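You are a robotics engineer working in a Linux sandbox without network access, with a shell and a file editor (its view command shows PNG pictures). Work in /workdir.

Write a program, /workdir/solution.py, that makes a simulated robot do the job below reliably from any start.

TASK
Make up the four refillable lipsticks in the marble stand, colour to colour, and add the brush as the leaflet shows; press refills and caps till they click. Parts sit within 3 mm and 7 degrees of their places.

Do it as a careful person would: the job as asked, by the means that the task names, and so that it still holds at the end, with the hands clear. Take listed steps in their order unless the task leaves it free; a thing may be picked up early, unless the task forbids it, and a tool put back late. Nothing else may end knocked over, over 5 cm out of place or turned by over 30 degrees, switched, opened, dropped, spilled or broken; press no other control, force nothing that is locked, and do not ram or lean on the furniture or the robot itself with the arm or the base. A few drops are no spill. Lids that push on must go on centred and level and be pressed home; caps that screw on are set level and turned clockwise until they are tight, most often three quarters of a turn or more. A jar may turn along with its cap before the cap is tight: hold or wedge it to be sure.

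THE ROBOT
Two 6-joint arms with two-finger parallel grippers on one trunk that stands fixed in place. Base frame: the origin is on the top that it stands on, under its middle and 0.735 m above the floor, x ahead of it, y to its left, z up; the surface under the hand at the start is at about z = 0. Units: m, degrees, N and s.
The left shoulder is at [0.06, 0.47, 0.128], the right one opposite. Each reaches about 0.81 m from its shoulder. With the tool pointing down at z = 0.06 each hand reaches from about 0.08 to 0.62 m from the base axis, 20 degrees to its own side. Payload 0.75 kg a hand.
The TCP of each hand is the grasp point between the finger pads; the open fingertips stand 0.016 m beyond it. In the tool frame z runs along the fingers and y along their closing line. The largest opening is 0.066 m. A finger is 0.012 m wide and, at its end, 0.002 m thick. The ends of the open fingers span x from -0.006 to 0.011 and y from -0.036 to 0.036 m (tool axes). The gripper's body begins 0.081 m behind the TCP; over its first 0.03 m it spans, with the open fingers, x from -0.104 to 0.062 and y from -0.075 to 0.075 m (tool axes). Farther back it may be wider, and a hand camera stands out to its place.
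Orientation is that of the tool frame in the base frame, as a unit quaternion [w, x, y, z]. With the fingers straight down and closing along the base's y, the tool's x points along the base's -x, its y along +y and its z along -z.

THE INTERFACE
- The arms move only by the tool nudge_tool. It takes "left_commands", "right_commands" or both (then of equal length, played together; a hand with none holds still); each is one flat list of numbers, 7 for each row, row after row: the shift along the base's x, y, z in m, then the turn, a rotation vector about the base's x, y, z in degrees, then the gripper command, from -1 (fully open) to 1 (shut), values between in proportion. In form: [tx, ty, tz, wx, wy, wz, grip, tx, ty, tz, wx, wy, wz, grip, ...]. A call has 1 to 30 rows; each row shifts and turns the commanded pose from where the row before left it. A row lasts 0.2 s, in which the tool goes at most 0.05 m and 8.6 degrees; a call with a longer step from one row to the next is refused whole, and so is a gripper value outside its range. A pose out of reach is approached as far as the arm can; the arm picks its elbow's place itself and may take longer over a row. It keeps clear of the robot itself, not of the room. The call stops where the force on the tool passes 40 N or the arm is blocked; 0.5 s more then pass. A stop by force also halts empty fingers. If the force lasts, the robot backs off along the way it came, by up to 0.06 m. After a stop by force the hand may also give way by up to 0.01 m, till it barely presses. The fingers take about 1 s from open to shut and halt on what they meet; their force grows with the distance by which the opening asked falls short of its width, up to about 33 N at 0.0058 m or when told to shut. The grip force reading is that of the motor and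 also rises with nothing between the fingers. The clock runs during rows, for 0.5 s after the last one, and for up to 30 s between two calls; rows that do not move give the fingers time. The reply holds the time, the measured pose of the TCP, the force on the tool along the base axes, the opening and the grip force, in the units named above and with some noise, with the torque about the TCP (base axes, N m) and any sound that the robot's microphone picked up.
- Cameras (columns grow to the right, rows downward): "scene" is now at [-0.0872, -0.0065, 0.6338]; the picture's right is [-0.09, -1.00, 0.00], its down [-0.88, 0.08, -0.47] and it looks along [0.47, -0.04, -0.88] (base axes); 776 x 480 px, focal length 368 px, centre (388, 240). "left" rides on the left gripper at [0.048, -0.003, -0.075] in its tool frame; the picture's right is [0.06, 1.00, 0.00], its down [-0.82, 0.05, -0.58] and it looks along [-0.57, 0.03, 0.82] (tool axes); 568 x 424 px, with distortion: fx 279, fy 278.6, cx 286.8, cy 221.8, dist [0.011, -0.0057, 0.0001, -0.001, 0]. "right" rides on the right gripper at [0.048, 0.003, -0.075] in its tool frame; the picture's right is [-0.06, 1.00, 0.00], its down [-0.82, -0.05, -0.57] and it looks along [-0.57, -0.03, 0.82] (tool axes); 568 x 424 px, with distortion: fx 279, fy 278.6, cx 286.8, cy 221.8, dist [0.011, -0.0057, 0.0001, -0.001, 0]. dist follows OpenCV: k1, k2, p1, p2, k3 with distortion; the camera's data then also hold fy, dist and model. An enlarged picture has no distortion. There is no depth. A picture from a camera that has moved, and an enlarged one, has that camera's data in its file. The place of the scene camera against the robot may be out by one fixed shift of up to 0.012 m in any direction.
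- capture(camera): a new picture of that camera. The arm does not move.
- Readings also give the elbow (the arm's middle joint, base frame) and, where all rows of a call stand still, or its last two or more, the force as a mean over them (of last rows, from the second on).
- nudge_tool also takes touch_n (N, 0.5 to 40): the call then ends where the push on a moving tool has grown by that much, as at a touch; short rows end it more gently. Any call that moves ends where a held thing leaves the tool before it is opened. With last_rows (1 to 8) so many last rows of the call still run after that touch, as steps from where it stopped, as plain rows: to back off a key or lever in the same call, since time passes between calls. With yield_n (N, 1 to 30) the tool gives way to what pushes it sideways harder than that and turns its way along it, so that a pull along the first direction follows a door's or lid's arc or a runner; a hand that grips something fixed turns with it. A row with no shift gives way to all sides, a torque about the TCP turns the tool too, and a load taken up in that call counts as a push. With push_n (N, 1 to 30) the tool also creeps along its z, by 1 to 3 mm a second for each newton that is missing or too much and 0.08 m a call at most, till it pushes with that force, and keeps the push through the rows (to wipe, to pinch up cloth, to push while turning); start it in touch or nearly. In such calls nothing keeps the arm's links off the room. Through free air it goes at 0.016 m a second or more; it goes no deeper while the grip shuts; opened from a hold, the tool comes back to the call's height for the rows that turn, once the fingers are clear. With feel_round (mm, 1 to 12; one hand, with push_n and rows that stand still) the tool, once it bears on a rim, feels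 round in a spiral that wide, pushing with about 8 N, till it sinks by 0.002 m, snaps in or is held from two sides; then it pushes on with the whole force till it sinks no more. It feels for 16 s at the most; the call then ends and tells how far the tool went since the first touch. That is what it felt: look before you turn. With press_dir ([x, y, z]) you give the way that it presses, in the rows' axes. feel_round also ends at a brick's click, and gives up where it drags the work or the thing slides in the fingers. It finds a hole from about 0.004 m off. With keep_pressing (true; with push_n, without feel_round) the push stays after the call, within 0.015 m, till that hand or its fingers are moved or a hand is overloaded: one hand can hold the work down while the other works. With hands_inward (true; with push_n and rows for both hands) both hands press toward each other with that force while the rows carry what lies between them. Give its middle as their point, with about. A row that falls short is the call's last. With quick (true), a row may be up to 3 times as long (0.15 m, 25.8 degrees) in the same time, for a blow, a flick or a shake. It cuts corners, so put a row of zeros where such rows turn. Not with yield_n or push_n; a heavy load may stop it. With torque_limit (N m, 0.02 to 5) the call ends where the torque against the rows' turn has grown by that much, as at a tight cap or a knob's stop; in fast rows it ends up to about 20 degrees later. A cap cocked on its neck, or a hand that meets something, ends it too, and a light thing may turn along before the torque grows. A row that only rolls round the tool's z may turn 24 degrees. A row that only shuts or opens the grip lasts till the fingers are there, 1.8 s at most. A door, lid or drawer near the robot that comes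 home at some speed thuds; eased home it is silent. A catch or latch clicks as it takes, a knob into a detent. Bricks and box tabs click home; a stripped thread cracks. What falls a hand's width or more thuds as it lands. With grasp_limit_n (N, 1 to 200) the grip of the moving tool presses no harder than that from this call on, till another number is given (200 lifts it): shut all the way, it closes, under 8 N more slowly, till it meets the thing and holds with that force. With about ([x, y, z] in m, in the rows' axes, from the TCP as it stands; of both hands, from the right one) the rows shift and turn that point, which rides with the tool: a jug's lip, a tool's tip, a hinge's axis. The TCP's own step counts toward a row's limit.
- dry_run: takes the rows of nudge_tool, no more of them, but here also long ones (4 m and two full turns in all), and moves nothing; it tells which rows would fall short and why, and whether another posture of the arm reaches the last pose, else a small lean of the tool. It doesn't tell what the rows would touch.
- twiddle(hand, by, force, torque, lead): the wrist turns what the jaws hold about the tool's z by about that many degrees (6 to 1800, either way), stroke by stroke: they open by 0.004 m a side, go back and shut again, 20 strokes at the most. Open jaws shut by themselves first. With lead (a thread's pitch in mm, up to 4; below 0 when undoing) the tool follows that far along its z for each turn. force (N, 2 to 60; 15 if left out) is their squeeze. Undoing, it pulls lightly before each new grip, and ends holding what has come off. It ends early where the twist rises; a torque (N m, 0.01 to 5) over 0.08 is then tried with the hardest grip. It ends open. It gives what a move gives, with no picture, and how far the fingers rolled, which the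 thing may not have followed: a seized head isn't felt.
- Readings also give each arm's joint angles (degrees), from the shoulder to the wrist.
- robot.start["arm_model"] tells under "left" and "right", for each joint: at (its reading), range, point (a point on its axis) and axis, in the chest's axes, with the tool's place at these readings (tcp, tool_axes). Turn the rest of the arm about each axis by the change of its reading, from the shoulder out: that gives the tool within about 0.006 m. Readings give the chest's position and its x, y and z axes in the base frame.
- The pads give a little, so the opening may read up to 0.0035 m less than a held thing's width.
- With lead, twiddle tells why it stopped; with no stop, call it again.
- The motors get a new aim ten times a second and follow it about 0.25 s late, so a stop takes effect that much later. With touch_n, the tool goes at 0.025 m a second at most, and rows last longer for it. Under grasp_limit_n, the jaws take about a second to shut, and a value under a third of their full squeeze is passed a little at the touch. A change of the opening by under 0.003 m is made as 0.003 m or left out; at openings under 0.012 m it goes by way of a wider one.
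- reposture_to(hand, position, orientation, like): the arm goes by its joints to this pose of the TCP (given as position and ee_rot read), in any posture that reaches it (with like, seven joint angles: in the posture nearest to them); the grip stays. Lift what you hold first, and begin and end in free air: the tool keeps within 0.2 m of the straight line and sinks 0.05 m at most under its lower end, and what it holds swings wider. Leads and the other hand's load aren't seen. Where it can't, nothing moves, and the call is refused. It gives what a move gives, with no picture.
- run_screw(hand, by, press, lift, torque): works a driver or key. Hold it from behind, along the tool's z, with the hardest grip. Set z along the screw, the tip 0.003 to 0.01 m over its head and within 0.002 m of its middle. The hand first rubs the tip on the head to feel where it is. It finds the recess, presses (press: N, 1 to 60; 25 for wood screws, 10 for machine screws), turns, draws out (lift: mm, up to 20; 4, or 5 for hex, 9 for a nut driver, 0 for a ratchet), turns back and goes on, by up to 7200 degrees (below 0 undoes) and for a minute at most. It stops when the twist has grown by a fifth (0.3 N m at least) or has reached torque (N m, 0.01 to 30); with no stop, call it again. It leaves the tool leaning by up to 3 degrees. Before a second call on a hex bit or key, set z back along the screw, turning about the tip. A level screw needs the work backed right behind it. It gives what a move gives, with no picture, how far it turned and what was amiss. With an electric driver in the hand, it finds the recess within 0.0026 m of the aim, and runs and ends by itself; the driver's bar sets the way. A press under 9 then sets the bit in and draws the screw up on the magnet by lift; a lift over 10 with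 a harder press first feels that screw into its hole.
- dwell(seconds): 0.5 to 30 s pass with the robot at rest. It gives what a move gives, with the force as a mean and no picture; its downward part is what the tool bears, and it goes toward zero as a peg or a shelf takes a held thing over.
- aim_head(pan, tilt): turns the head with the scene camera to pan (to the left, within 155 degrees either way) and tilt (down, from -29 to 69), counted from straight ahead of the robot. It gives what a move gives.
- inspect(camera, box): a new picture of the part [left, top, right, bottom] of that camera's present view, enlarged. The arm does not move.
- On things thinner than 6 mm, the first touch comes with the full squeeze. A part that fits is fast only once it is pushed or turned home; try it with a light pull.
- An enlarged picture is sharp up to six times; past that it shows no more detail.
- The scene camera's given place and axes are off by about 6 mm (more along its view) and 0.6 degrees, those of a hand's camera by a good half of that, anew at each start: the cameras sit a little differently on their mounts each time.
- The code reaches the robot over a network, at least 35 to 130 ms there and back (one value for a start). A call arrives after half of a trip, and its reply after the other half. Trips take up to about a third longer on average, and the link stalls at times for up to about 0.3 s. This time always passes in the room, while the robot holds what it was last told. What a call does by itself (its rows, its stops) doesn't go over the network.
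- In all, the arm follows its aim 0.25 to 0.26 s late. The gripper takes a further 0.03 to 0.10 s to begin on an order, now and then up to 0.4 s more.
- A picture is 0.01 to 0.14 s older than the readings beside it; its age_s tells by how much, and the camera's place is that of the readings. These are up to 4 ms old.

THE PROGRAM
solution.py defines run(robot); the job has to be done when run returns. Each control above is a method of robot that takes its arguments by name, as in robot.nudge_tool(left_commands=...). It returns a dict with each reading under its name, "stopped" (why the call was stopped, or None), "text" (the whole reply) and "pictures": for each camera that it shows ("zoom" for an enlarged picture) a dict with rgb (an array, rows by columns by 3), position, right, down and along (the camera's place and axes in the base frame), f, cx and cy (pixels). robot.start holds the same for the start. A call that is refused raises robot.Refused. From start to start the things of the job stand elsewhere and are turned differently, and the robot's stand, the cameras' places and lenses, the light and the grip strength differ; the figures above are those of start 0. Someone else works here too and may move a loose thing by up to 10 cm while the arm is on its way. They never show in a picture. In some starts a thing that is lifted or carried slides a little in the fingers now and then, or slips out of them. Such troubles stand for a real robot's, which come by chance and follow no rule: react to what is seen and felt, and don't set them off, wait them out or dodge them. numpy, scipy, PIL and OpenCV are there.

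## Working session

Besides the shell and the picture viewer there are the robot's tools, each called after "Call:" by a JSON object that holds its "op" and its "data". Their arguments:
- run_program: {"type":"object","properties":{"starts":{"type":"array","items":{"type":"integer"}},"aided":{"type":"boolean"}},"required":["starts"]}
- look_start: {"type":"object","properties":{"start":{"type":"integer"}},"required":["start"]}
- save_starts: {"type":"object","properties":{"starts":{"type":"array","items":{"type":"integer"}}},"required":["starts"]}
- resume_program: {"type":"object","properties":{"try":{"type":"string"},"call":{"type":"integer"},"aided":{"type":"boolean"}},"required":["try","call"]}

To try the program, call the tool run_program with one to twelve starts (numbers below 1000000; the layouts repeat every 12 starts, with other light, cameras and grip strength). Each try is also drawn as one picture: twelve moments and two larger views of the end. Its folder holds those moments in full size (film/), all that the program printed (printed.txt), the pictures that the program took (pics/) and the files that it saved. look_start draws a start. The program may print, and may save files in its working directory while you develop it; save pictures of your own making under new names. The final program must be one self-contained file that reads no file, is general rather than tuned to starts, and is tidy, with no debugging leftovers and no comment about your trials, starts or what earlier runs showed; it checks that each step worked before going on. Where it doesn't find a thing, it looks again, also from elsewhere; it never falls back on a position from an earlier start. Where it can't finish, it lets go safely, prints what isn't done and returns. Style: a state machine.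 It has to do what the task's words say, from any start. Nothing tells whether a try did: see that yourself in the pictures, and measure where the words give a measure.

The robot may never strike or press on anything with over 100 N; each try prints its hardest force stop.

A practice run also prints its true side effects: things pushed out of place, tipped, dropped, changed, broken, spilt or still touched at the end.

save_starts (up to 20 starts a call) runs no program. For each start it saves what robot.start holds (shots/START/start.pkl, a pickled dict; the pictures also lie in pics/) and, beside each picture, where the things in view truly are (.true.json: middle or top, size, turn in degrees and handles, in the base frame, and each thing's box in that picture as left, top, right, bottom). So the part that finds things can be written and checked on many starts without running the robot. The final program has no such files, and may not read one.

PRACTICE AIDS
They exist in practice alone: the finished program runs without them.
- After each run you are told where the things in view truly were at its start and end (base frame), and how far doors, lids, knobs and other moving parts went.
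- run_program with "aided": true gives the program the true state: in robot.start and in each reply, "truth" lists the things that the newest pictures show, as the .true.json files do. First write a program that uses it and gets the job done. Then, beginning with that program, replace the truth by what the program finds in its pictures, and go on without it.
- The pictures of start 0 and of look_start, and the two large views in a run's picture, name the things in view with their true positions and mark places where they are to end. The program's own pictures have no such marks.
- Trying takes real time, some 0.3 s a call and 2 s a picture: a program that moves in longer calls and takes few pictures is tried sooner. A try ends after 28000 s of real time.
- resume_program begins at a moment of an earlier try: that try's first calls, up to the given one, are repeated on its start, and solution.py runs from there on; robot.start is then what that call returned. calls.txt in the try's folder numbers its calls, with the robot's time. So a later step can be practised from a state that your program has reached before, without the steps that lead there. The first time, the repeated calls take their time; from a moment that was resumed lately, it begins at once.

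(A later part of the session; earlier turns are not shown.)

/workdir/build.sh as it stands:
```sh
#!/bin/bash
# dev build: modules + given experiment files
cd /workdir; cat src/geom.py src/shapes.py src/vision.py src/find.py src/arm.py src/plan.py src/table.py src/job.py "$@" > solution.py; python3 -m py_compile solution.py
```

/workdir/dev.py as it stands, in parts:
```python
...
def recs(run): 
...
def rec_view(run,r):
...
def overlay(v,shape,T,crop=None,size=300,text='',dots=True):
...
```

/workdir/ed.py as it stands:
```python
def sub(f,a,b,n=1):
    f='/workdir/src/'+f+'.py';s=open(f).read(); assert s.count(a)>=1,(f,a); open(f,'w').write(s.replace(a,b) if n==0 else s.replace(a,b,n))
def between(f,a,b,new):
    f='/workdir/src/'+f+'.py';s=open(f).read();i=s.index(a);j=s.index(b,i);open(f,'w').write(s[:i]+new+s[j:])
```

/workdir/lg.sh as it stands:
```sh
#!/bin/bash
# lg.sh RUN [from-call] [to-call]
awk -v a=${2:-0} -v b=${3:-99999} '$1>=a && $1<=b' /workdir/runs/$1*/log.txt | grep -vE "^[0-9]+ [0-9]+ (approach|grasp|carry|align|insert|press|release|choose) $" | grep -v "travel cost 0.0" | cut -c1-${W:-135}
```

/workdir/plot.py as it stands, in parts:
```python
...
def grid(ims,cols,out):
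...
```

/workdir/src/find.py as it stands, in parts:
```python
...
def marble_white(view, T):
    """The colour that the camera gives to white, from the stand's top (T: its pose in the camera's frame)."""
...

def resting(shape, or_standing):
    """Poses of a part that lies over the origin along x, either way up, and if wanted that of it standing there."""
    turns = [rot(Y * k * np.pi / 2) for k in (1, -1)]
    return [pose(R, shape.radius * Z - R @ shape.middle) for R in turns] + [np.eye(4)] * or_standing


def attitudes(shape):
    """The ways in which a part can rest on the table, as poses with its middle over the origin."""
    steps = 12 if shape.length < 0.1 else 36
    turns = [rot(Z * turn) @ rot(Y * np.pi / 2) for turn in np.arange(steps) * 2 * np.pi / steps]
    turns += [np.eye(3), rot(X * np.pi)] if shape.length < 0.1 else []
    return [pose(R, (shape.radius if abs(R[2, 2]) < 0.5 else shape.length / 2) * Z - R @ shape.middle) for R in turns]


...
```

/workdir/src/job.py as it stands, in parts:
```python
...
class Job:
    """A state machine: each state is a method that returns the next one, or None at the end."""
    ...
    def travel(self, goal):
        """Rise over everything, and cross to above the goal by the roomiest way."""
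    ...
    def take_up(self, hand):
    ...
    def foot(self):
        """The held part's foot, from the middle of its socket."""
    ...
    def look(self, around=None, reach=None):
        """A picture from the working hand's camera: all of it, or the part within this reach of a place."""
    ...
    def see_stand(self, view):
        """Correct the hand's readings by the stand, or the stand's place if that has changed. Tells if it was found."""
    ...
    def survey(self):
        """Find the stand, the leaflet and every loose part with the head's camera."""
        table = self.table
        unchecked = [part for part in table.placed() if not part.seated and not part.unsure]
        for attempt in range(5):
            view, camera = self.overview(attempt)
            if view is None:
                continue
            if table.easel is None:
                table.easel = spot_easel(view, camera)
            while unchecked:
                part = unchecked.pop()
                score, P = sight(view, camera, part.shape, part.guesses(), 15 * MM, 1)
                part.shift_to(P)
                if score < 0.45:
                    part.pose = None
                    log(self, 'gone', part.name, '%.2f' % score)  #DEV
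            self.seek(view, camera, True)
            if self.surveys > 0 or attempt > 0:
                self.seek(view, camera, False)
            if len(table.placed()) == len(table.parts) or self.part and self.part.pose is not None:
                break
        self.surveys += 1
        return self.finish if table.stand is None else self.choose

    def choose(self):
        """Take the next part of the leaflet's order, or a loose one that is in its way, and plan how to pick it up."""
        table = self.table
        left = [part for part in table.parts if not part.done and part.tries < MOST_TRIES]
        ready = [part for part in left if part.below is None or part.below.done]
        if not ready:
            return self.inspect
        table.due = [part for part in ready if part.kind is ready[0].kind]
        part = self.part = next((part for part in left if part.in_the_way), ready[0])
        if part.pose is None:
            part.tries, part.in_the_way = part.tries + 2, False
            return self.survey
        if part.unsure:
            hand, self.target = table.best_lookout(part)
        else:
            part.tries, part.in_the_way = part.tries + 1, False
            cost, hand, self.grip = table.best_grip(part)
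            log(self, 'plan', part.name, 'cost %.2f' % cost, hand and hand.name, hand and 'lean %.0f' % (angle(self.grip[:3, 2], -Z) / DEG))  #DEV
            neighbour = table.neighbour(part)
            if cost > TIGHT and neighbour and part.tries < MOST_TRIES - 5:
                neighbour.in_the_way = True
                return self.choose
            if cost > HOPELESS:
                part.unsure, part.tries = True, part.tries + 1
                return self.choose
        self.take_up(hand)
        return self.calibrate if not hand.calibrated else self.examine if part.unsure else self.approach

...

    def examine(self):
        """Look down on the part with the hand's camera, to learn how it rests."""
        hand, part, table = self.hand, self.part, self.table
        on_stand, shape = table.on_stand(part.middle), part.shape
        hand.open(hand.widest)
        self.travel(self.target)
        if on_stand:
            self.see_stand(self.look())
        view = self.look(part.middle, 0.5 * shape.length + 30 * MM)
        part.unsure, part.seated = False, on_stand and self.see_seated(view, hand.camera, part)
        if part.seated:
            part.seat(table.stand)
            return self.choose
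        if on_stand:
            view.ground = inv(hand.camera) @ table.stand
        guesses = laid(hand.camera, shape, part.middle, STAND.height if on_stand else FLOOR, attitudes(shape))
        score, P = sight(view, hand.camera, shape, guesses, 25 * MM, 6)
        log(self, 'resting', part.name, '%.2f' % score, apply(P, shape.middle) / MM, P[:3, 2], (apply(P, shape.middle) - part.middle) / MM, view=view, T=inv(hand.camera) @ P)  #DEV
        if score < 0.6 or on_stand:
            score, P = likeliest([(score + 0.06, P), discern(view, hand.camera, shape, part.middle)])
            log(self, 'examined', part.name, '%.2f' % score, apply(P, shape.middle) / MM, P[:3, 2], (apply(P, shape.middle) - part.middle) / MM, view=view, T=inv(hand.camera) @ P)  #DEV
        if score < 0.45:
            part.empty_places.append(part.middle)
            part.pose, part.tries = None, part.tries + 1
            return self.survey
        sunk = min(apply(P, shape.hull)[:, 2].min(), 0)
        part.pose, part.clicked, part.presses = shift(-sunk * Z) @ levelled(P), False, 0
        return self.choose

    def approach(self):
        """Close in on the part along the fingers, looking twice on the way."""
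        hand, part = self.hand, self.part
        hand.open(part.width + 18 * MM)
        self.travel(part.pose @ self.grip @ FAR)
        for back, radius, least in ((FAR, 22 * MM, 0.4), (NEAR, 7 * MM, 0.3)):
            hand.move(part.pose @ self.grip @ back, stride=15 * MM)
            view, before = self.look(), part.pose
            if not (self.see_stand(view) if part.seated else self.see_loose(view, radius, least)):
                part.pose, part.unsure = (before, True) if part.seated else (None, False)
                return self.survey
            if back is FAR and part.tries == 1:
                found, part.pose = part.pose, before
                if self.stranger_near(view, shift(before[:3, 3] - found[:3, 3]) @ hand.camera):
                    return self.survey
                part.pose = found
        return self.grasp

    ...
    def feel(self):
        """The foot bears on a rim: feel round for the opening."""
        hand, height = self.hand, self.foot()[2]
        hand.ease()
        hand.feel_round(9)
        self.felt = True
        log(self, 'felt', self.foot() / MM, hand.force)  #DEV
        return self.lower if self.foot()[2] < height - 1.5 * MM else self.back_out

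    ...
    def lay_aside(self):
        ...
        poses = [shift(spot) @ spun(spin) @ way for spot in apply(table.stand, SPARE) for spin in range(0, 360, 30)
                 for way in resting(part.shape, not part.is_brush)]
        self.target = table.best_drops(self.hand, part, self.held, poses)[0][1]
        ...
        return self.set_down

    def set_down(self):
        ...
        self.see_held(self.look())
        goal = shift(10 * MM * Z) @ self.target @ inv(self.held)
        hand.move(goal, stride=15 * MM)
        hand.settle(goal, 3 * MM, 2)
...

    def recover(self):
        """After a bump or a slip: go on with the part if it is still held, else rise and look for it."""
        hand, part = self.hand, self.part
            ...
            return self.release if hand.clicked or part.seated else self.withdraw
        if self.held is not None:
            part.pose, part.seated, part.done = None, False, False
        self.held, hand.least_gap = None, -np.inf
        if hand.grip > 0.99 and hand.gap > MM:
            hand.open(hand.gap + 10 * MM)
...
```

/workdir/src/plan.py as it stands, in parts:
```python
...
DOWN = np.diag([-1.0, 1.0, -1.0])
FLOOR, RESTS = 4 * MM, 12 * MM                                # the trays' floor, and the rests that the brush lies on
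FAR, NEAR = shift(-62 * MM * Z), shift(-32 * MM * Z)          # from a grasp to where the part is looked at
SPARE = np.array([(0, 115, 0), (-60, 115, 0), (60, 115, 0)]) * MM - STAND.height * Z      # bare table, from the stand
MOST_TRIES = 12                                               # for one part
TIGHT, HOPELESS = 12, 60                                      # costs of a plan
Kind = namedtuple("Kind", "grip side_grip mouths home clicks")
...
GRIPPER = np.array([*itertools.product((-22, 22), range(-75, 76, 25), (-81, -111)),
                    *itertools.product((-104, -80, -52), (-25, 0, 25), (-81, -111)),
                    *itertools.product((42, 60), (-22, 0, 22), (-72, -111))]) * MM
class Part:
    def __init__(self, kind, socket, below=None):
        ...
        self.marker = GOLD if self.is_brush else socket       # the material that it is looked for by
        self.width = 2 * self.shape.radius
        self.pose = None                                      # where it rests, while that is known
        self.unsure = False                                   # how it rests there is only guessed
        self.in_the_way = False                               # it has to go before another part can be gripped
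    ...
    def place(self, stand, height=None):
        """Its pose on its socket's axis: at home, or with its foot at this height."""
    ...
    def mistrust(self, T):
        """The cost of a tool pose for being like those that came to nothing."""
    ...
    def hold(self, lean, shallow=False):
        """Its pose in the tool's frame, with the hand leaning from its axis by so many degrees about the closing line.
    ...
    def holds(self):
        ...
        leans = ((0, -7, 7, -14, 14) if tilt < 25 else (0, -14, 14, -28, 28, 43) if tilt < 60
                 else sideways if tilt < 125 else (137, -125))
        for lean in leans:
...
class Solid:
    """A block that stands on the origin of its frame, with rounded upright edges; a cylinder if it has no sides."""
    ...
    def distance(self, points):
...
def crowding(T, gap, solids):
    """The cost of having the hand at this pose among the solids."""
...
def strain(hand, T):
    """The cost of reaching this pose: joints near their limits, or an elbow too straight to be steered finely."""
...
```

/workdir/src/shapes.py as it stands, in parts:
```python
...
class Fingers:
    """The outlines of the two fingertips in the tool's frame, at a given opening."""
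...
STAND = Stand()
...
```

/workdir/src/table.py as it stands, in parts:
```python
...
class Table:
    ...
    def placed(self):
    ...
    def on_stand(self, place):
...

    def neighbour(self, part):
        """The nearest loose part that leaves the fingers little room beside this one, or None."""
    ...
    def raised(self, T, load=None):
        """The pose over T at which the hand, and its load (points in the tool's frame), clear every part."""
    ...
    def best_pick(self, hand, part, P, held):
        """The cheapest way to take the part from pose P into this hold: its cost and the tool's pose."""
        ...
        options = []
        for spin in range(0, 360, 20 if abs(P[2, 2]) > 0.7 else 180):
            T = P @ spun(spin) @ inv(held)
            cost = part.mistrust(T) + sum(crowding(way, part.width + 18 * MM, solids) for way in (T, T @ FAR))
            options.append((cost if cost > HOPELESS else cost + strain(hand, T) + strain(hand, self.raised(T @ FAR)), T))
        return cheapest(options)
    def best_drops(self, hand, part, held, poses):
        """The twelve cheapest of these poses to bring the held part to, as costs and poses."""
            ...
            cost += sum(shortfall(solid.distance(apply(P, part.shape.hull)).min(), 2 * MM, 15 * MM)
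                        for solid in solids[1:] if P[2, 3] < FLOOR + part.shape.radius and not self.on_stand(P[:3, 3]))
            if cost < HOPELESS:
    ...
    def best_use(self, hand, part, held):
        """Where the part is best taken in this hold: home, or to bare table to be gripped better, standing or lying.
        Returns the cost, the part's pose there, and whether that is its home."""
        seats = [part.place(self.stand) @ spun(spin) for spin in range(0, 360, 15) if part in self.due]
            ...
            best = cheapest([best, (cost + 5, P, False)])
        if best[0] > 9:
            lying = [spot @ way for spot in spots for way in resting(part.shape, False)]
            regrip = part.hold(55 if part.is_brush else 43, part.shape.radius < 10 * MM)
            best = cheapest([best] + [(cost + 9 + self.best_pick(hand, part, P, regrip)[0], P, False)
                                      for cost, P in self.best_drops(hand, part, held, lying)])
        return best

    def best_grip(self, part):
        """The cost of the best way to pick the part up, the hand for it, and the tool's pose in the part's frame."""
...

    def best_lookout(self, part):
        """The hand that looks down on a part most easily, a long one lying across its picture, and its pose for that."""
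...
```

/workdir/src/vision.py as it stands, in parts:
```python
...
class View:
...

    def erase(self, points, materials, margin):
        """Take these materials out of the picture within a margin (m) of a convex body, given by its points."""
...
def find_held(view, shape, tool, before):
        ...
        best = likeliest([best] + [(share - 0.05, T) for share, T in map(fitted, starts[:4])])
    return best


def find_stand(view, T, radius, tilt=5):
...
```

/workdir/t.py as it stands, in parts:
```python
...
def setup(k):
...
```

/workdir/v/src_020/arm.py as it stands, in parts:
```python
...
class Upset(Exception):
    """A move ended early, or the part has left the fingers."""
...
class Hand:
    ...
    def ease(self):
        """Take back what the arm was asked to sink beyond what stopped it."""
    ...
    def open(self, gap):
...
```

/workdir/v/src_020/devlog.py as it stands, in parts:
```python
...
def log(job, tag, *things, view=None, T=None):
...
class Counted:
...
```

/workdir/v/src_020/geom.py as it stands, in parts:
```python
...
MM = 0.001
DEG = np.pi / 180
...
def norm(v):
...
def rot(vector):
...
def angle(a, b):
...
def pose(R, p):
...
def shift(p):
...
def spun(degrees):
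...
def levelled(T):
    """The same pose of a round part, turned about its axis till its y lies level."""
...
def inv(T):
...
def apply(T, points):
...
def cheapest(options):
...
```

```bash
cd /workdir; export OMP_NUM_THREADS=1; cat > dl.sh <<'E'
#!/bin/bash
# dl.sh RUN from to : terse log
./lg.sh $1 $2 $3 | grep -vE "^[0-9]+ [0-9]+ (off|stand|push|same|over|ease|corrected|foot|travel|aim|lower|recover|survey|examine|overview) " | grep -v '^[0-9]* !' | cut -d' ' -f1,3- | cut -c1-${W:-105}
E
chmod +x dl.sh; grep -H DROP runs/021_*/log.txt | sed 's/runs.021_//;s/.log.txt//' | cut -c1-70; n=$(grep "DROP plum case" runs/021_start26/log.txt | cut -d' ' -f1); ./dl.sh 021_start26 $n $((n+75)) | head -40
```

```text
start24:30 66 DROP plum case [143.4 -64.4 46.3]
start24:505 708 DROP coral cap [159.3 32.8 53.4]
start24:564 792 DROP brush [170.8 -175.8 101.8]
start25:31 67 DROP plum case [126.2 -84.9 35.9]
start25:248 380 DROP petal refill [146.2 -40.9 62.3]
start25:547 850 DROP brush [110.7 -129.9 81.5]
start26:26 60 DROP plum case [79.3 251.3 57.6]
start26:194 326 DROP ruby refill [180.0 56.2 34.7]
start26:303 475 DROP petal cap [155.6 -39.8 76.3]
start26:558 875 DROP brush [124.8 -155.1 102.3]
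start27:66 116 DROP petal case [134.8 -15.2 36.9]
start27:263 432 DROP coral refill [133.2 35.9 51.8]
start27:614 920 DROP brush [160.6 -177.7 106.1]
start28:140 210 DROP ruby case [118.0 62.1 26.9]
start28:222 345 DROP coral refill [97.8 -59.3 96.3]
start28:486 719 DROP ruby cap [117.4 62.1 45.7]
start29:230 353 DROP petal refill [175.8 -198.7 100.0]
start29:530 940 DROP coral cap [214.9 268.1 38.0]
start29:629 1084 DROP brush [201.1 -122.0 73.5]
start30:44 85 DROP plum case [148.3 -72.7 37.5]
start30:276 423 DROP petal refill [159.9 -23.4 41.2]
start30:375 573 DROP plum cap [149.5 -70.5 72.1]
start30:540 797 DROP brush [198.0 -199.2 114.4]
start31:129 209 DROP ruby case [122.5 205.2 76.2]
start31:467 872 DROP plum refill [128.2 -79.8 54.7]
start31:615 1081 DROP brush [158.8 -183.3 99.1]
26 DROP plum case [79.3 251.3 57.6]
28 UPSET the part has left the fingers
35 found plum case 0.61 [105.8 248.6 18.5] [-0.0 -0.0 1.0] True
38 resting plum case 0.90 [110.3 248.5 20.2] [0.0 -0.0 -1.0] [4.5 -0.1 1.7]
38 plan plum case cost 135.55 left lean 125
38 plan coral cap cost 5.52 left lean 14
42 part 0.85 [4.1 -1.6 0.3 -0.8 0.7 -1.1]
44 part 0.87 [-0.6 0.5 0.9 0.1 0.9 -0.3]
46 at [-0.5 -0.5 0.1 -0.0 0.1 0.0]
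47 shut 22.8 32.7
50 held 0.93 [0.6 0.1 -1.0 -0.1 0.8 0.0]
50 use cost 5.17 False
50 set_down 
52 held 0.97 [0.1 0.2 -0.1 -0.2 -0.0 0.1]
62 plan plum case cost 142.59 left lean 125
66 resting plum case 0.93 [110.2 248.2 20.2] [0.0 -0.0 -1.0] [-0.0 -0.3 -0.0]
66 plan plum case cost 142.35 left lean 125
69 resting plum case 0.92 [110.3 248.2 20.1] [0.0 -0.0 -1.0] [0.1 -0.0 -0.1]
69 plan plum case cost 142.24 left lean 125
72 resting plum case 0.91 [110.2 248.2 20.1] [0.0 -0.0 -1.0] [-0.1 0.1 0.1]
72 plan plum case cost 142.53 left lean 125
75 resting plum case 0.93 [110.2 248.3 20.1] [0.0 -0.0 -1.0] [-0.1 0.0 -0.0]
75 plan plum case cost 142.55 left lean 125
75 plan petal case cost 0.33 left lean 0
79 part 0.74 [3.5 1.6 -2.7 2.5 -0.7 -1.8]
81 part 0.65 [0.2 0.6 0.0 2.9 -0.6 -2.4]
84 at [-0.1 -0.3 0.5 -0.0 -0.0 -0.4]
85 shut 22.8 33.4
88 held 0.90 [-0.1 0.1 0.8 0.8 5.2 -0.0]
88 use cost 0.27 True
90 held 0.90 [-0.0 -0.0 0.0 0.0 0.0 -0.0]
93 held 0.88 [-0.0 -0.0 0.0 0.0 0.0 -0.0]
101 pressed petal case 7.5 False
```

```bash
cd /workdir; export OMP_NUM_THREADS=1; ./dl.sh 021_start31 129 175 | head -24; echo; ./dl.sh 021_start29 230 275 | head -22; echo;  ./dl.sh 021_start25 547 790 | grep -E "found|resting|examined|plan|UPSET| at|shut" | head -24
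```

```text
129 DROP ruby case [122.5 205.2 76.2]
131 UPSET the part has left the fingers
138 found ruby case 0.60 [185.3 187.3 18.5] [-0.0 -0.0 1.0] True
141 resting ruby case 0.87 [183.6 186.5 20.1] [0.0 0.0 -1.0] [-1.6 -0.9 1.6]
141 plan ruby case cost 36.97 right lean 137
141 plan plum cap cost 5.13 left lean 7
145 part 0.76 [-1.7 -1.6 1.1 -0.4 0.7 -0.5]
147 part 0.74 [0.2 -0.3 -0.3 -0.7 0.9 -1.2]
149 at [0.6 0.3 -0.3 -0.1 0.1 0.3]
150 shut 23.0 23.5
153 held 0.97 [0.4 0.1 -1.9 -0.2 1.4 0.0]
153 use cost 5.00 False
153 set_down 
155 held 0.92 [-0.0 -0.0 0.1 0.0 0.0 -0.0]
164 plan ruby case cost 36.62 right lean 137
166 calibrate 
172 part 0.92 [0.4 1.7 -2.9 0.2 -0.1 0.0]
174 part 0.85 [-0.2 -0.3 0.6 0.4 -0.3 0.1]

230 DROP petal refill [175.8 -198.7 100.0]
232 UPSET the part has left the fingers
239 found petal refill 0.50 [141.3 -128.3 32.2] [-0.0 -0.0 1.0] True
242 resting petal refill 0.94 [140.5 -118.7 7.7] [-0.5 0.8 0.0] [-0.8 9.6 -24.4]
242 plan petal refill cost 23.99 right lean 60
247 part 0.83 [-0.8 -0.8 -0.2 0.4 0.3 0.0]
249 part 0.81 [-0.4 -0.1 -0.2 0.2 0.1 -0.2]
250 UPSET the fingers don't get round the part
261 resting petal refill 0.95 [141.1 -117.8 7.8] [-0.5 0.9 0.0] [1.8 1.8 -0.7]
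261 plan petal refill cost 30.01 right lean 60
266 part 0.79 [-1.0 -1.1 -0.2 0.4 0.2 0.2]
268 part 0.79 [-0.5 0.1 0.1 0.3 0.2 -0.1]
269 UPSET the fingers don't get round the part

549 UPSET the part has left the fingers
684 UPSET stopped in row 1 (right hand): the held thing left the tool; the commanded pose is now the meas
715 found brush 0.93 [193.5 -468.5 17.2] [-0.7 0.7 0.0] True
718 resting brush 0.93 [197.7 -474.8 4.8] [-0.7 0.7 -0.0] [4.2 -6.3 -12.3]
718 plan brush cost 12.85 right lean 90
729 UPSET the fingers don't get round the part
740 resting brush 0.84 [201.2 -477.1 0.0] [-0.7 0.7 -0.0] [5.1 -3.9 -0.9]
740 plan brush cost 15.69 right lean 90
751 UPSET the fingers don't get round the part
762 resting brush 0.84 [197.5 -474.7 4.1] [-0.7 0.7 -0.0] [1.4 -1.9 3.3]
762 plan brush cost 18.49 right lean 90
773 UPSET the fingers don't get round the part
```

```bash
cd /workdir; export OMP_NUM_THREADS=1; ./dl.sh 021_start26 303 520 | grep -E "found|resting|examined|plan petal|UPSET|check petal|gone|pressed petal" | head -14; echo; ./dl.sh 021_start27 614 800 | grep -E "found|resting|examined|plan|UPSET| at|shut|use" | head -24
```

```text
305 UPSET the part has left the fingers
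324 found petal cap 0.27 [87.5 226.0 27.6] [0.0 0.0 1.0] False
327 resting petal cap 0.00 [116.2 203.1 33.3] [0.0 0.0 1.0] [28.7 -22.9 5.8]
327 examined petal cap 0.14 [115.3 208.3 38.2] [0.2 -0.2 1.0] [27.8 -17.7 10.6]
333 found petal cap 0.38 [119.8 158.8 27.5] [-0.0 -0.0 -1.0] False
336 resting petal cap 0.00 [138.1 172.8 27.5] [0.0 0.0 1.0] [18.3 14.0 -0.0]
336 examined petal cap 0.11 [137.8 165.6 25.7] [-0.1 0.2 1.0] [18.0 6.9 -1.9]
384 found petal cap 0.36 [118.4 161.6 27.4] [0.0 -0.0 -1.0] False
387 resting petal cap 0.00 [138.2 172.8 27.7] [0.0 0.0 1.0] [19.8 11.2 0.3]
387 examined petal cap 0.11 [136.0 171.8 26.5] [-0.0 -0.0 1.0] [17.7 10.2 -0.9]
393 found petal cap 0.36 [120.0 159.5 27.3] [-0.0 0.0 -1.0] False
396 resting petal cap 0.00 [138.3 173.4 27.5] [0.0 0.0 1.0] [18.4 13.8 0.2]
396 examined petal cap 0.11 [137.5 167.0 25.2] [-0.0 0.2 1.0] [17.6 7.5 -2.2]
402 found petal cap 0.36 [120.9 158.3 27.5] [0.0 -0.0 -1.0] False

616 UPSET the part has left the fingers
623 found brush 0.91 [202.3 -215.5 17.2] [-0.4 0.9 -0.0] True
626 resting brush 0.86 [201.3 -210.9 13.2] [-0.4 0.9 0.0] [-1.0 4.6 -4.0]
626 plan brush cost 3.40 right lean 55
634 at [-0.1 -0.3 -0.2 -0.1 -0.1 0.1]
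635 shut 18.7 33.3
635 UPSET the part is not between the fingers
647 resting brush 0.86 [205.6 -208.8 12.2] [-0.4 0.9 0.0] [0.8 14.7 -2.3]
647 plan brush cost 6.54 right lean 55
655 at [-0.3 0.3 0.4 0.2 0.3 0.1]
656 shut 18.5 33.0
656 UPSET the part is not between the fingers
668 resting brush 0.87 [209.3 -208.6 15.4] [-0.4 0.9 0.0] [1.7 10.6 1.8]
668 plan brush cost 8.92 right lean 55
676 at [0.3 -1.1 -0.0 -0.1 -0.3 -0.5]
677 shut 18.7 32.9
677 UPSET the part is not between the fingers
689 resting brush 0.57 [212.0 -208.5 21.4] [-0.4 0.9 -0.0] [1.6 6.9 5.8]
689 examined brush 0.89 [213.8 -205.0 10.4] [-0.5 0.9 0.1] [3.4 10.4 -5.2]
689 plan brush cost 10.56 right lean 90
699 at [0.1 -0.3 -0.2 -0.2 0.1 0.3]
700 shut 6.7 32.1
703 use cost 35.94 True
715 use cost 33.48 True
```

```bash
cd /workdir; export OMP_NUM_THREADS=1; cat > t3.py <<'E'
from t import *
J=setup(2);Tb=J.table;p=Tb.parts[0];Tb.due=[p]
for q in Tb.parts[1:]:
    if norm((q.middle-[0.11,0.248,0])[:2])<0.06: q.pose=None
p.pose=pose(rot(Y*np.pi),[0.11,0.248,0.034])
for h in Tb.hands:
  for lean in (137,-125,-137,150,-150,166,-166,180):
    held=p.hold(lean)
    c,T=Tb.best_pick(h,p,p.pose,held)
    out=[]
    for tilt in (90,120):
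        R=rot(Y*tilt*DEG); A=pose(R,-R@p.shape.middle); A=shift(-apply(A,p.shape.hull)[:,2].min()*Z)@A
        spots=[shift(s)@spun(a)@A@spun(b) for s in apply(Tb.stand,SPARE) for a in range(0,360,30) for b in (0,180)]
        d=Tb.best_drops(h,p,held,spots)
        out.append('%.1f'%d[0][0])
    print(h.name,lean,'pick %.1f'%c,out,'use %.1f'%Tb.best_use(h,p,held)[0])
E
python3 t3.py; ./dl.sh 021_start31 175 200 | head; grep -B3 -A1 "survey" runs/020_start14/log.txt | sed -n 8,14p | cut -c1-100
```

```text
left 137 pick 0.5 ['28.9', '0.2'] use 204.4
left -125 pick 29.7 ['1.0', '0.7'] use 178.4
left -137 pick 0.9 ['9.1', '0.0'] use 177.8
left 150 pick 0.2 ['69.9', '0.4'] use 93.2
left -150 pick 0.0 ['22.9', '0.0'] use 188.9
left 166 pick 0.0 ['194.8', '10.3'] use 217.5
left -166 pick 0.0 ['72.1', '1.0'] use 93.3
left 180 pick 0.0 ['152.9', '15.6'] use 175.5
right 137 pick 2.7 ['17.1', '0.0'] use 42.5
right -125 pick 36.7 ['1.1', '0.0'] use 13.0
right -137 pick 3.7 ['1.7', '0.0'] use 21.8
right 150 pick 353.9 ['69.9', '0.3'] use 108.0
right -150 pick 343.1 ['13.4', '0.1'] use 58.8
right 166 pick 660.3 ['194.8', '4.3'] use 244.7
right -166 pick 660.3 ['72.1', '0.7'] use 120.5
right 180 pick 660.3 ['152.9', '2.6'] use 202.7
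177 at [0.6 1.0 0.0 0.1 -0.1 0.0]
178 shut 22.5 24.0
181 held 0.99 [0.9 0.1 -0.5 0.1 -0.7 -0.1]
181 use cost 42.90 False
181 set_down 
184 held 0.97 [-0.1 -0.2 -0.1 -0.2 1.0 0.2]
185 UPSET stopped in row 7 (right hand): the force on the tool passed its limit at 54 N (the readings are
185 withdraw 
188 held 0.96 [0.3 -0.1 0.2 -0.2 -2.3 0.2]
188 use cost 45.00 False
150 231 travel cost 0.00 [0.0 0.0 0.0]
152 234 stand 0.24
152 234 survey 
152 234 travel cost 0.00 [0.0 0.0 0.0]
```

```bash
cd /workdir; export OMP_NUM_THREADS=1; cat > cb.py <<'E'
from dev import *
ims=[]
for d in sorted(glob.glob('/workdir/runs/02[01]_*')):
    run=d.split('/')[-1]; L=[l.split() for l in open(d+'/log.txt')]
    ns=[int(b[0]) for i,a in enumerate(L) if a[2:3]==['calibrate'] for b in [next(x for x in L[i:] if x[2:3]==['stand'])]]
    R=[r for r in recs(run) if r['tag']=='stand' and r['n'] in ns]
    print(run[4:],[(r['hand'][0],r['text'].split()[3]) for r in R],end='; ')
    for r in R:
        if float(r['text'].split()[3])<0.6: ims.append(overlay(rec_view(run,r),STAND,r['T'],None,480,run+' '+r['text']))
grid(ims[:6],3,'v/m.png')
E
python3 cb.py
```

```text
start12 [('l', '0.70'), ('r', '0.73')]; start13 [('l', '0.86'), ('r', '0.80')]; start14 [('l', '0.68'), ('r', '0.24'), ('r', '0.62')]; start15 [('l', '0.60'), ('r', '0.59')]; start16 [('l', '0.83'), ('r', '0.82')]; start17 [('l', '0.69'), ('r', '0.74')]; start18 [('l', '0.86'), ('r', '0.25'), ('r', '0.69')]; start19 [('l', '0.80'), ('r', '0.77')]; start20 [('l', '0.81'), ('r', '0.81')]; start21 [('l', '0.69'), ('r', '0.73')]; start22 [('l', '0.83'), ('r', '0.82')]; start23 [('l', '0.83'), ('r', '0.80')]; start24 [('l', '0.83'), ('r', '0.79')]; start25 [('l', '0.73'), ('r', '0.87')]; start26 [('l', '0.83'), ('r', '0.74')]; start27 [('l',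 '0.79'), ('r', '0.86')]; start28 [('l', '0.89'), ('r', '0.93')]; start29 [('l', '0.87'), ('r', '0.81')]; start30 [('l', '0.88'), ('r', '0.90')]; start31 [('l', '0.87'), ('r', '0.89')]; 
```

View /workdir/v/m.png

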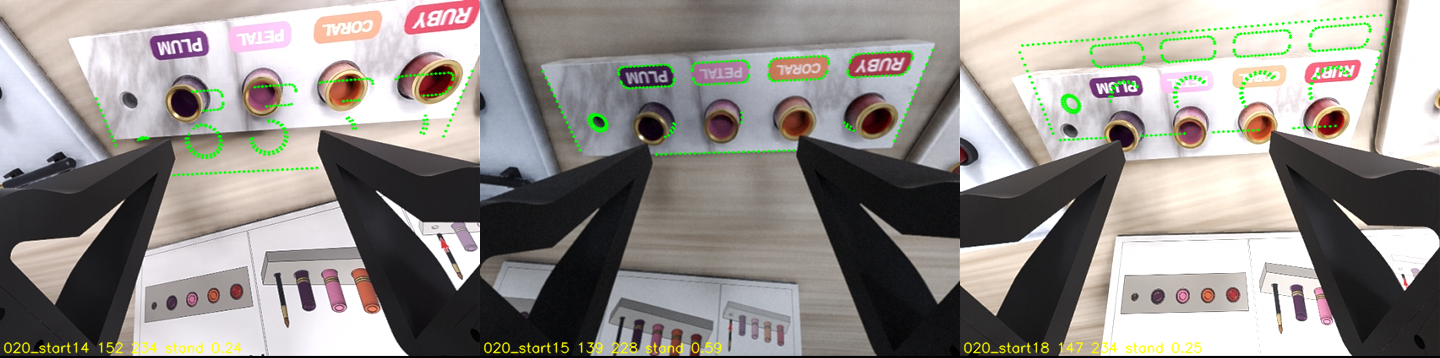

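```bash
cd /workdir; export OMP_NUM_THREADS=1; python3 - <<'E'
from ed import *
between('find','def resting(','def attitudes','''def resting(shape, *tilts):
    """Poses of a part that touches the table with its middle over the origin, tilted so far either way about y."""
    poses = [pose(R, -R @ shape.middle) for R in (rot(Y * tilt * DEG) for tilt in {*tilts, *np.negative(tilts)})]
    return [shift(-apply(P, shape.hull)[:, 2].min() * Z) @ P for P in poses]


''')
sub('plan','else sideways if tilt < 125 else (137, -125))','else sideways if tilt < 125 else (137, -137, 150, -150, 166, -166))')
sub('plan','''        self.width = 2 * self.shape.radius
''','''        self.width = 2 * self.shape.radius
        self.opening = self.width + 18 * MM                   # of the fingers on their way to it
''')
sub('table','''        for spin in range(0, 360, 20 if abs(P[2, 2]) > 0.7 else 180):
''','''        for spin in range(0, 360, 20) if abs(P[2, 2]) > 0.7 else (0, 180, 20, -20, 160, -160):
''')
sub('table','''            cost = part.mistrust(T) + sum(crowding(way, part.width + 18 * MM, solids) for way in (T, T @ FAR))
''','''            cost = part.mistrust(T) + sum(crowding(way, part.opening, solids) for way in (T, T @ FAR))
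            cost += 2 * (abs(P[2, 2]) < 0.7 and spin % 180 > 0)
''')
sub('table',' if P[2, 3] < FLOOR + part.shape.radius and not self.on_stand(P[:3, 3]))',' if not self.on_stand(P[:3, 3]))')
between('table','        if best[0] > 9:','        return best\n\n    def best_grip','''        if best[0] > 9:
            inverted, regrip = held[2, 2] > 0.5, part.hold(55 if part.is_brush else 43, part.shape.radius < 10 * MM)
            lying = [spot @ way for spot in spots for way in resting(part.shape, 120 if inverted else 90)]
            best = cheapest([best] + [(cost + 9 + (0 if inverted else self.best_pick(hand, part, P, regrip)[0]), P, False)
                                      for cost, P in self.best_drops(hand, part, held, lying)])
''')
sub('table','''to be gripped better, standing or lying.
        Returns the cost, the part's pose there, and whether that is its home."""''','''to be gripped better, standing, lying or,
        if it is upside down, so tilted that it topples. Returns the cost, its pose there, and whether that is home."""''')
between('table','    def neighbour(self','    def erase(self','')
sub('table','''    def best_lookout(self''','''    def hindrance(self, part, cost):
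        """The loose neighbour that makes gripping the part cost this much, or None."""
        loose = [(Solid(other.pose, other.shape.length, other.shape.radius).distance(part.hull).min(), other)
                 for other in self.placed() if other is not part and not other.seated and other.tries < MOST_TRIES - 4]
        other = cheapest([(50 * MM, None)] + loose)[1]
        if other is None or cost > HOPELESS:
            return other
        kept, other.pose = other.pose, None
        saved, other.pose = cost - self.best_grip(part)[0], kept
        return other if saved > 6 else None

    def best_lookout(self''')
sub('plan','TIGHT, HOPELESS = 12, 60                                      # costs of a plan','HOPELESS = 45                                                 # the cost above which no plan is tried')
sub('job','''        table = self.table
        left = [part for part in table.parts if not part.done and part.tries < MOST_TRIES]
''','''        table = self.table
        if not all(hand.calibrated for hand in table.hands):
            return self.calibrate
        left = [part for part in table.parts if not part.done and part.tries < MOST_TRIES]
''')
between('job','            neighbour = table.neighbour(part)','    def examine(self):','''            neighbour = cost > 9 and part.tries < MOST_TRIES - 5 and table.hindrance(part, cost)
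            if neighbour:
                neighbour.in_the_way = True
                return self.choose
            if cost > HOPELESS:
                part.unsure, part.tries = True, part.tries + 1
                return self.choose
        self.take_up(hand)
        return self.examine if part.unsure else self.approach

    def calibrate(self):
        """Show the stand to a hand's camera, which tells where the hand truly is."""
        hand, stand = [hand for hand in self.table.hands if not hand.calibrated][-1], self.table.stand
        self.take_up(hand)
        for height in (0.1, 0.14, 0.08):
            self.travel(pose(rot(Z * np.pi / 2) @ stand[:3, :3] @ DOWN, stand[:3, 3] + height * Z))
            view = self.look()
            if self.see_stand(view):
                hand.white, hand.calibrated = marble_white(view, inv(hand.camera) @ stand), True
                return self.choose
        raise Upset(f"the {hand.name} hand's camera doesn't find the stand")

''')
sub('job','''levelled(P), False, 0
''','''levelled(P), False, 0
        part.opening = part.width + (9 if part.lies else 18) * MM
''')
sub('job','hand.open(part.width + 18 * MM)','hand.open(part.opening)')
sub('job','for way in resting(part.shape, not part.is_brush)]','for way in resting(part.shape, *((90,) if part.is_brush else (0, 90, 120)))]')
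sub('job','''        goal = shift(10 * MM * Z) @ self.target @ inv(self.held)
''','''        goal = self.target @ inv(self.held)
        part.bad_poses.append(goal)
        goal = shift(max(10 * MM, 30 * MM - apply(goal, GRIPPER)[:, 2].min()) * Z) @ goal
''')
sub('job','''        hand.ease()
        part.pose, part.unsure = self.target, True
''','''        hand.ease()
        part.bad_poses.pop()
        part.pose, part.unsure = self.target, True
''')
sub('job','''        if self.held is not None:
            part.pose, part.seated, part.done = None, False, False
''','''        if self.held is not None:
            over_seat = norm(self.foot()[:2]) < 30 * MM
            part.pose, part.seated, part.done = part.place(self.table.stand) if over_seat else None, False, False
''')
sub('job','"""After a bump or a slip: go on with the part if it is still held, else rise and look for it."""','"""After a bump or a slip: go on with the part if it is still held, else rise and look for it, first in its\n        seat if it was lost over that."""')
E
cat > src/x_one.py <<'E'

# practice only: stop once a part that was examined is done
_choose = Job.choose
def choose(self):
    if any(p.done and p.tries > 0 and getattr(p, 'odd', False) for p in self.table.parts): return self.finish
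    for p in self.table.parts:
        if p.pose is not None and p.tilt > 0.5 and not p.is_brush: p.odd = True
    return _choose(self)
Job.choose = choose
E
./build.sh src/devlog.py src/x_one.py
cat > t3.py <<'E'
from t import *
import time
def show(Tb,p,tag):
    Tb.due=[p];t0=time.time();c,h,g=Tb.best_grip(p)
    if h is None: print(tag,'none');return
    held=inv(g);T=p.pose@g
    print(tag,'%.1f'%c,h.name,'lean %.0f'%(angle(g[:3,2],-Z)/DEG),'roll %.0f'%(np.arcsin(T[2,1])/DEG),'%.0fs'%(time.time()-t0),Tb.hindrance(p,c) and 'hindered')
J=setup(2);Tb=J.table;p=Tb.parts[0];p.pose=pose(rot(Y*np.pi),[0.11,0.248,0.034]);show(Tb,p,'inverted')
J=setup(5);Tb=J.table;p=Tb.parts[6]
for q in Tb.parts[:6]: q.pose=q.place(Tb.stand);q.seated=q.done=True
R=rot(Z*np.arctan2(.85,-.5))@rot(Y*np.pi/2);p.pose=pose(R,np.array([.134,-.124,.0085])-R@p.shape.middle);p.opening=p.width+9*MM;show(Tb,p,'by the stand')
J=setup(10);Tb=J.table;p=Tb.parts[1]
R=rot(Z*0.28)@rot(Y*np.pi/2);p.pose=pose(R,np.array([.023,.266,.016])-R@p.shape.middle);p.opening=p.width+9*MM;show(Tb,p,'by a case')
J=setup(3);Tb=J.table;p=Tb.parts[12]
for q in Tb.parts[:12]: q.pose=q.place(Tb.stand);q.seated=q.done=True
show(Tb,p,'brush')
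E
python3 t3.py
```

```text
inverted 11.6 left lean 150 roll 0 4s None
by the stand 17.7 right lean 60 roll 0 1s None
by a case 28.0 left lean 60 roll 0 5s hindered
brush 2.5 right lean 55 roll 0 1s None
```

```bash
cd /workdir; export OMP_NUM_THREADS=1; python3 - <<'E'
from ed import *
between('table','    def best_pick(self','    def best_drops','''    def best_pick(self, hand, part, P, held):
        """The cheapest way to take the part from pose P into this hold: its cost and the tool's pose. The hand may
        roll about a lying part, with one fingertip on the floor, so that the other wedges in beside an obstacle."""
        floor, upright, options = min(FLOOR, apply(P, part.shape.hull)[:, 2].min()), abs(P[2, 2]) > 0.7, []
        for spin in range(0, 360, 20) if upright else (0, 180, 22, -22, 158, -158):
            T, rolled = P @ spun(spin) @ inv(held), not upright and spin % 180 > 0
            solids = self.solids(part, floor - 4 * MM * rolled)
            cost = 2 * rolled + part.mistrust(T) + sum(crowding(way, part.opening, solids) for way in (T, T @ FAR))
            options.append((cost if cost > HOPELESS else cost + strain(hand, T) + strain(hand, self.raised(T @ FAR)), T))
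        return cheapest(options)

''')
E
./build.sh src/devlog.py src/x_one.py; python3 t3.py; sed -n 236,243p runs/021_start29/calls.txt; sed -n 137,142p runs/021_start31/calls.txt
```

```text
inverted 11.6 left lean 150 roll 0 5s None
by the stand 17.7 right lean 60 roll 0 2s None
by a case 27.3 left lean 75 roll 22 6s hindered
brush 2.5 right lean 55 roll 0 1s None
236 361.0 s inspect
237 361.1 s inspect
238 361.2 s inspect
239 361.4 s inspect
240 366.4 s nudge_tool
241 369.8 s nudge_tool
242 369.9 s inspect
243 374.6 s nudge_tool
137 220.0 s inspect
138 220.1 s inspect
139 225.5 s nudge_tool
140 228.3 s nudge_tool
141 228.5 s inspect
142 243.2 s nudge_tool
```

```bash
cd /workdir; export OMP_NUM_THREADS=1; cat > t4.py <<'E'
from t import *
J=setup(5);Tb=J.table;p=Tb.parts[6];h=Tb.hands[1];Tb.due=[p]
for q in Tb.parts[:6]: q.pose=q.place(Tb.stand);q.seated=q.done=True
R=rot(Z*np.arctan2(.85,-.5))@rot(Y*np.pi/2);p.pose=pose(R,np.array([.134,-.124,.0085])-R@p.shape.middle);p.opening=p.width+9*MM
for lean in (60,90):
  held=p.hold(lean,True)
  for spin in (0,180,22,-22,158,-158):
    T=p.pose@spun(spin)@inv(held)
    if T[2,2]>0: continue
    S=Tb.solids(p,-0.004*(spin%180>0))
    print(lean,spin,[(i,round(c,1)) for i,s in enumerate(S) if (c:=crowding(T,p.opening,[s]))>0.3],'far %.1f'%crowding(T@FAR,p.opening,S),'strain %.1f'%strain(h,T),'stand dist %.1f'%(S[4].distance(apply(T,np.vstack(Fingers(p.opening).wedges))).min()/MM))
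  print('use',Tb.best_use(h,p,held)[::2])
E
python3 t4.py
```

```text
60 180 [(0, np.float64(1.0)), (4, np.float64(12.3))] far 0.2 strain 0.2 stand dist -3.5
60 158 [(0, np.float64(3.1)), (1, np.float64(0.3)), (4, np.float64(1.7))] far 18.1 strain 9.2 stand dist 0.7
60 -158 [(0, np.float64(3.1)), (4, np.float64(30.3)), (6, np.float64(0.5)), (7, np.float64(1.2))] far 0.2 strain 0.2 stand dist -10.2
use (np.float64(1.1786442618042272), True)
90 180 [(0, np.float64(0.7)), (4, np.float64(22.7))] far 0.0 strain 0.2 stand dist -7.5
90 158 [(0, np.float64(0.9)), (4, np.float64(8.8))] far 0.0 strain 4.6 stand dist -2.1
90 -158 [(0, np.float64(0.9)), (4, np.float64(28.2)), (6, np.float64(6.5))] far 0.0 strain 0.1 stand dist -9.5
use (np.float64(11.038285706211113), False)
```

Call:
{"op": "resume_program", "data": {"try": "021_start29", "call": 239, "aided": true}}

```text
start 29: the program crashed; ended at 361 s after 0 calls; force stops 0; side effects: none; picture: runs/022_start29/film.png
truly, at the start (base frame, m): marble stand middle [0.163, -0.031, 0.013], turned -76.0 degrees; lipstick case middle [0.086, 0.264, 0.019], turned -91.0 degrees; lipstick case middle [0.147, 0.17, 0.019], turned -91.0 degrees; lipstick case middle [0.083, 0.179, 0.019], turned -91.0 degrees; lipstick case middle [0.146, 0.258, 0.019], turned -91.0 degrees; short lip brush middle [0.23, -0.276, 0.017], turned 0.0 degrees; lipstick refill middle [0.151, -0.242, 0.032], turned -90.0 degrees; refill case cap middle [0.265, 0.171, 0.028], turned -91.0 degrees; lipstick refill middle [0.066, -0.242, 0.032], turned -40.0 degrees; refill case cap middle [0.208, 0.264, 0.028], turned -91.0 degrees; lipstick refill middle [0.166, -0.312, 0.032], turned 10.0 degrees; refill case cap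 middle [0.27, 0.257, 0.028], turned -91.0 degrees; lipstick refill middle [0.081, -0.312, 0.032], turned 60.0 degrees; refill case cap middle [0.205, 0.178, 0.028], turned -91.0 degrees; refill leaflet middle [0.455, 0.007, 0.133], turned -89.0 degrees; case tray middle [0.175, 0.218, 0.008], turned -91.0 degrees
truly, at the end (base frame, m): marble stand middle [0.163, -0.031, 0.013], turned -76.0 degrees; lipstick case middle [0.146, 0.063, 0.029], turned -96.0 degrees; lipstick case middle [0.158, 0.014, 0.029], turned -106.0 degrees; lipstick case middle [0.17, -0.034, 0.029], turned -71.0 degrees; lipstick case middle [0.182, -0.082, 0.029], turned -77.0 degrees; short lip brush middle [0.23, -0.277, 0.017], turned 0.0 degrees; lipstick refill middle [0.146, 0.063, 0.056], turned -153.0 degrees; refill case cap middle [0.265, 0.171, 0.028], turned -91.0 degrees; lipstick refill middle [0.158, 0.014, 0.056], turned -100.0 degrees; refill case cap middle [0.208, 0.264, 0.028], turned -91.0 degrees; lipstick refill middle [0.134, -0.125, 0.008], turned -148.0 degrees; refill case cap middle [0.27, 0.257, 0.028], turned -91.0 degrees; lipstick refill middle [0.081, -0.313, 0.032], turned 60.0 degrees; refill case cap middle [0.205, 0.178, 0.028], turned -91.0 degrees; refill tray middle [0.141, -0.278, 0.009], turned -90.0 degrees; case tray middle [0.175, 0.218, 0.008], turned -91.0 degrees
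real 276 s
Traceback (most recent call last):
  File "solution.py", line 1781, in run
    try: _run(Counted(robot))
         ~~~~^^^^^^^^^^^^^^^^
  File "solution.py", line 1753, in run
    Job(robot).run()
    ~~~^^^^^^^
  File "solution.py", line 1215, in __init__
    self.table = Table([Hand(robot, name) for name in ("left", "right")])
                        ~~~~^^^^^^^^^^^^^
  File "solution.py", line 794, in __init__
    self.lens = View(robot.start["pictures"][name])
                     ~~~~~~~~~~~~~~~~~~~~~~~^^^^^^
KeyError: 'left'
```

Call:
{"op": "resume_program", "data": {"try": "021_start26", "call": 35, "aided": true}}

```text
start 26: the program crashed; ended at 71 s after 0 calls; force stops 0; side effects: none; picture: runs/023_start26/film.png
truly, at the start (base frame, m): marble stand middle [0.158, -0.024, 0.013], turned -105.0 degrees; lipstick case middle [0.022, 0.267, 0.019], turned -90.0 degrees; lipstick case middle [0.084, 0.174, 0.019], turned -90.0 degrees; lipstick case middle [0.02, 0.182, 0.019], turned -90.0 degrees; lipstick case middle [0.082, 0.262, 0.019], turned -90.0 degrees; short lip brush middle [0.168, -0.276, 0.017], turned 0.0 degrees; lipstick refill middle [0.089, -0.243, 0.032], turned -90.0 degrees; refill case cap middle [0.202, 0.176, 0.028], turned -90.0 degrees; lipstick refill middle [0.004, -0.243, 0.032], turned -40.0 degrees; refill case cap middle [0.144, 0.268, 0.028], turned -90.0 degrees; lipstick refill middle [0.104, -0.313, 0.032], turned 10.0 degrees; refill case cap middle [0.206, 0.261, 0.028], turned -90.0 degrees; lipstick refill middle [0.019, -0.313, 0.032], turned 60.0 degrees; refill case cap middle [0.142, 0.182, 0.028], turned -90.0 degrees; refill leaflet middle [0.395, -0.034, 0.133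], turned -86.0 degrees; refill tray middle [0.079, -0.278, 0.009], turned -90.0 degrees
truly, at the end (base frame, m): marble stand middle [0.158, -0.024, 0.013], turned -105.0 degrees; lipstick case middle [0.022, 0.267, 0.019], turned -90.0 degrees; lipstick case middle [0.084, 0.174, 0.019], turned -90.0 degrees; lipstick case middle [0.02, 0.182, 0.019], turned -90.0 degrees; lipstick case middle [0.113, 0.258, 0.019], turned -79.0 degrees; short lip brush middle [0.168, -0.276, 0.017], turned 0.0 degrees; lipstick refill middle [0.089, -0.243, 0.032], turned -90.0 degrees; refill case cap middle [0.202, 0.176, 0.028], turned -90.0 degrees; lipstick refill middle [0.004, -0.243, 0.032], turned -40.0 degrees; refill case cap middle [0.15, 0.268, 0.028], turned -89.0 degrees; lipstick refill middle [0.104, -0.313, 0.032], turned 10.0 degrees; refill case cap middle [0.206, 0.261, 0.028], turned -90.0 degrees; lipstick refill middle [0.019, -0.313, 0.032], turned 60.0 degrees; refill case cap middle [0.142, 0.182, 0.028], turned -90.0 degrees; refill tray middle [0.079, -0.278, 0.009], turned -90.0 degrees; case tray middle [0.112, 0.222, 0.008], turned -90.0 degrees
real 35 s
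Traceback (most recent call last):
  File "solution.py", line 1781, in run
    try: _run(Counted(robot))
         ~~~~^^^^^^^^^^^^^^^^
  File "solution.py", line 1753, in run
    Job(robot).run()
    ~~~^^^^^^^
  File "solution.py", line 1215, in __init__
    self.table = Table([Hand(robot, name) for name in ("left", "right")])
                        ~~~~^^^^^^^^^^^^^
  File "solution.py", line 794, in __init__
    self.lens = View(robot.start["pictures"][name])
                     ~~~~~~~~~~~~~~~~~~~~~~~^^^^^^
KeyError: 'left'
```

Call:
{"op": "resume_program", "data": {"try": "020_start22", "call": 73, "aided": true}}

```text
start 22: the program crashed; ended at 122 s after 0 calls; force stops 0; side effects: none; picture: runs/024_start22/film.png
truly, at the start (base frame, m): marble stand middle [0.119, -0.029, 0.013], turned -85.0 degrees; lipstick case middle [0.006, 0.289, 0.019], turned -89.0 degrees; lipstick case middle [0.069, 0.197, 0.019], turned -89.0 degrees; lipstick case middle [0.005, 0.204, 0.019], turned -89.0 degrees; lipstick case middle [0.066, 0.285, 0.019], turned -89.0 degrees; short lip brush middle [0.172, -0.265, 0.017], turned 2.0 degrees; lipstick refill middle [0.091, -0.233, 0.032], turned -88.0 degrees; refill case cap middle [0.187, 0.2, 0.028], turned -89.0 degrees; lipstick refill middle [0.006, -0.237, 0.032], turned -38.0 degrees; refill case cap middle [0.128, 0.292, 0.028], turned -89.0 degrees; lipstick refill middle [0.109, -0.303, 0.032], turned 12.0 degrees; refill case cap middle [0.19, 0.286, 0.028], turned -89.0 degrees; lipstick refill middle [0.024, -0.306, 0.032], turned 62.0 degrees; refill case cap middle [0.127, 0.206, 0.028], turned -89.0 degrees; refill leaflet middle [0.392, -0.032, 0.133], turned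 -102.0 degrees; refill tray middle [0.083, -0.269, 0.009], turned -88.0 degrees
truly, at the end (base frame, m): marble stand middle [0.119, -0.029, 0.013], turned -85.0 degrees; lipstick case middle [0.006, 0.289, 0.019], turned -89.0 degrees; lipstick case middle [0.069, 0.197, 0.019], turned -89.0 degrees; lipstick case middle [0.023, 0.266, 0.016], turned 106.0 degrees; lipstick case middle [0.129, -0.082, 0.029], turned -77.0 degrees; short lip brush middle [0.172, -0.265, 0.017], turned 2.0 degrees; lipstick refill middle [0.091, -0.233, 0.032], turned -88.0 degrees; refill case cap middle [0.187, 0.2, 0.028], turned -89.0 degrees; lipstick refill middle [0.006, -0.237, 0.032], turned -38.0 degrees; refill case cap middle [0.128, 0.292, 0.028], turned -89.0 degrees; lipstick refill middle [0.109, -0.303, 0.032], turned 12.0 degrees; refill case cap middle [0.19, 0.286, 0.028], turned -89.0 degrees; lipstick refill middle [0.024, -0.306, 0.032], turned 62.0 degrees; refill case cap middle [0.127, 0.206, 0.028], turned -89.0 degrees; refill tray middle [0.083, -0.269, 0.009], turned -88.0 degrees; case tray middle [0.097, 0.245, 0.008], turned -89.0 degrees
real 76 s
Traceback (most recent call last):
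  File "solution.py", line 1781, in run
    try: _run(Counted(robot))
         ~~~~^^^^^^^^^^^^^^^^
  File "solution.py", line 1753, in run
    Job(robot).run()
    ~~~^^^^^^^
  File "solution.py", line 1215, in __init__
    self.table = Table([Hand(robot, name) for name in ("left", "right")])
                        ~~~~^^^^^^^^^^^^^
  File "solution.py", line 794, in __init__
    self.lens = View(robot.start["pictures"][name])
                     ~~~~~~~~~~~~~~~~~~~~~~~^^^^^^
KeyError: 'left'
```

```bash
cd /workdir; export OMP_NUM_THREADS=1; cat >> src/x_one.py <<'E'
_ci = Counted.__init__
def ci(self, robot):
    _ci(self, robot)
    if 'left' not in self.start['pictures']:
        self.start = dict(self.start, pictures={k: self.capture(camera=k)['pictures'][k] for k in ('left', 'right')})
Counted.__init__ = ci
E
./build.sh src/devlog.py src/x_one.py
```

```text
(no output)
```

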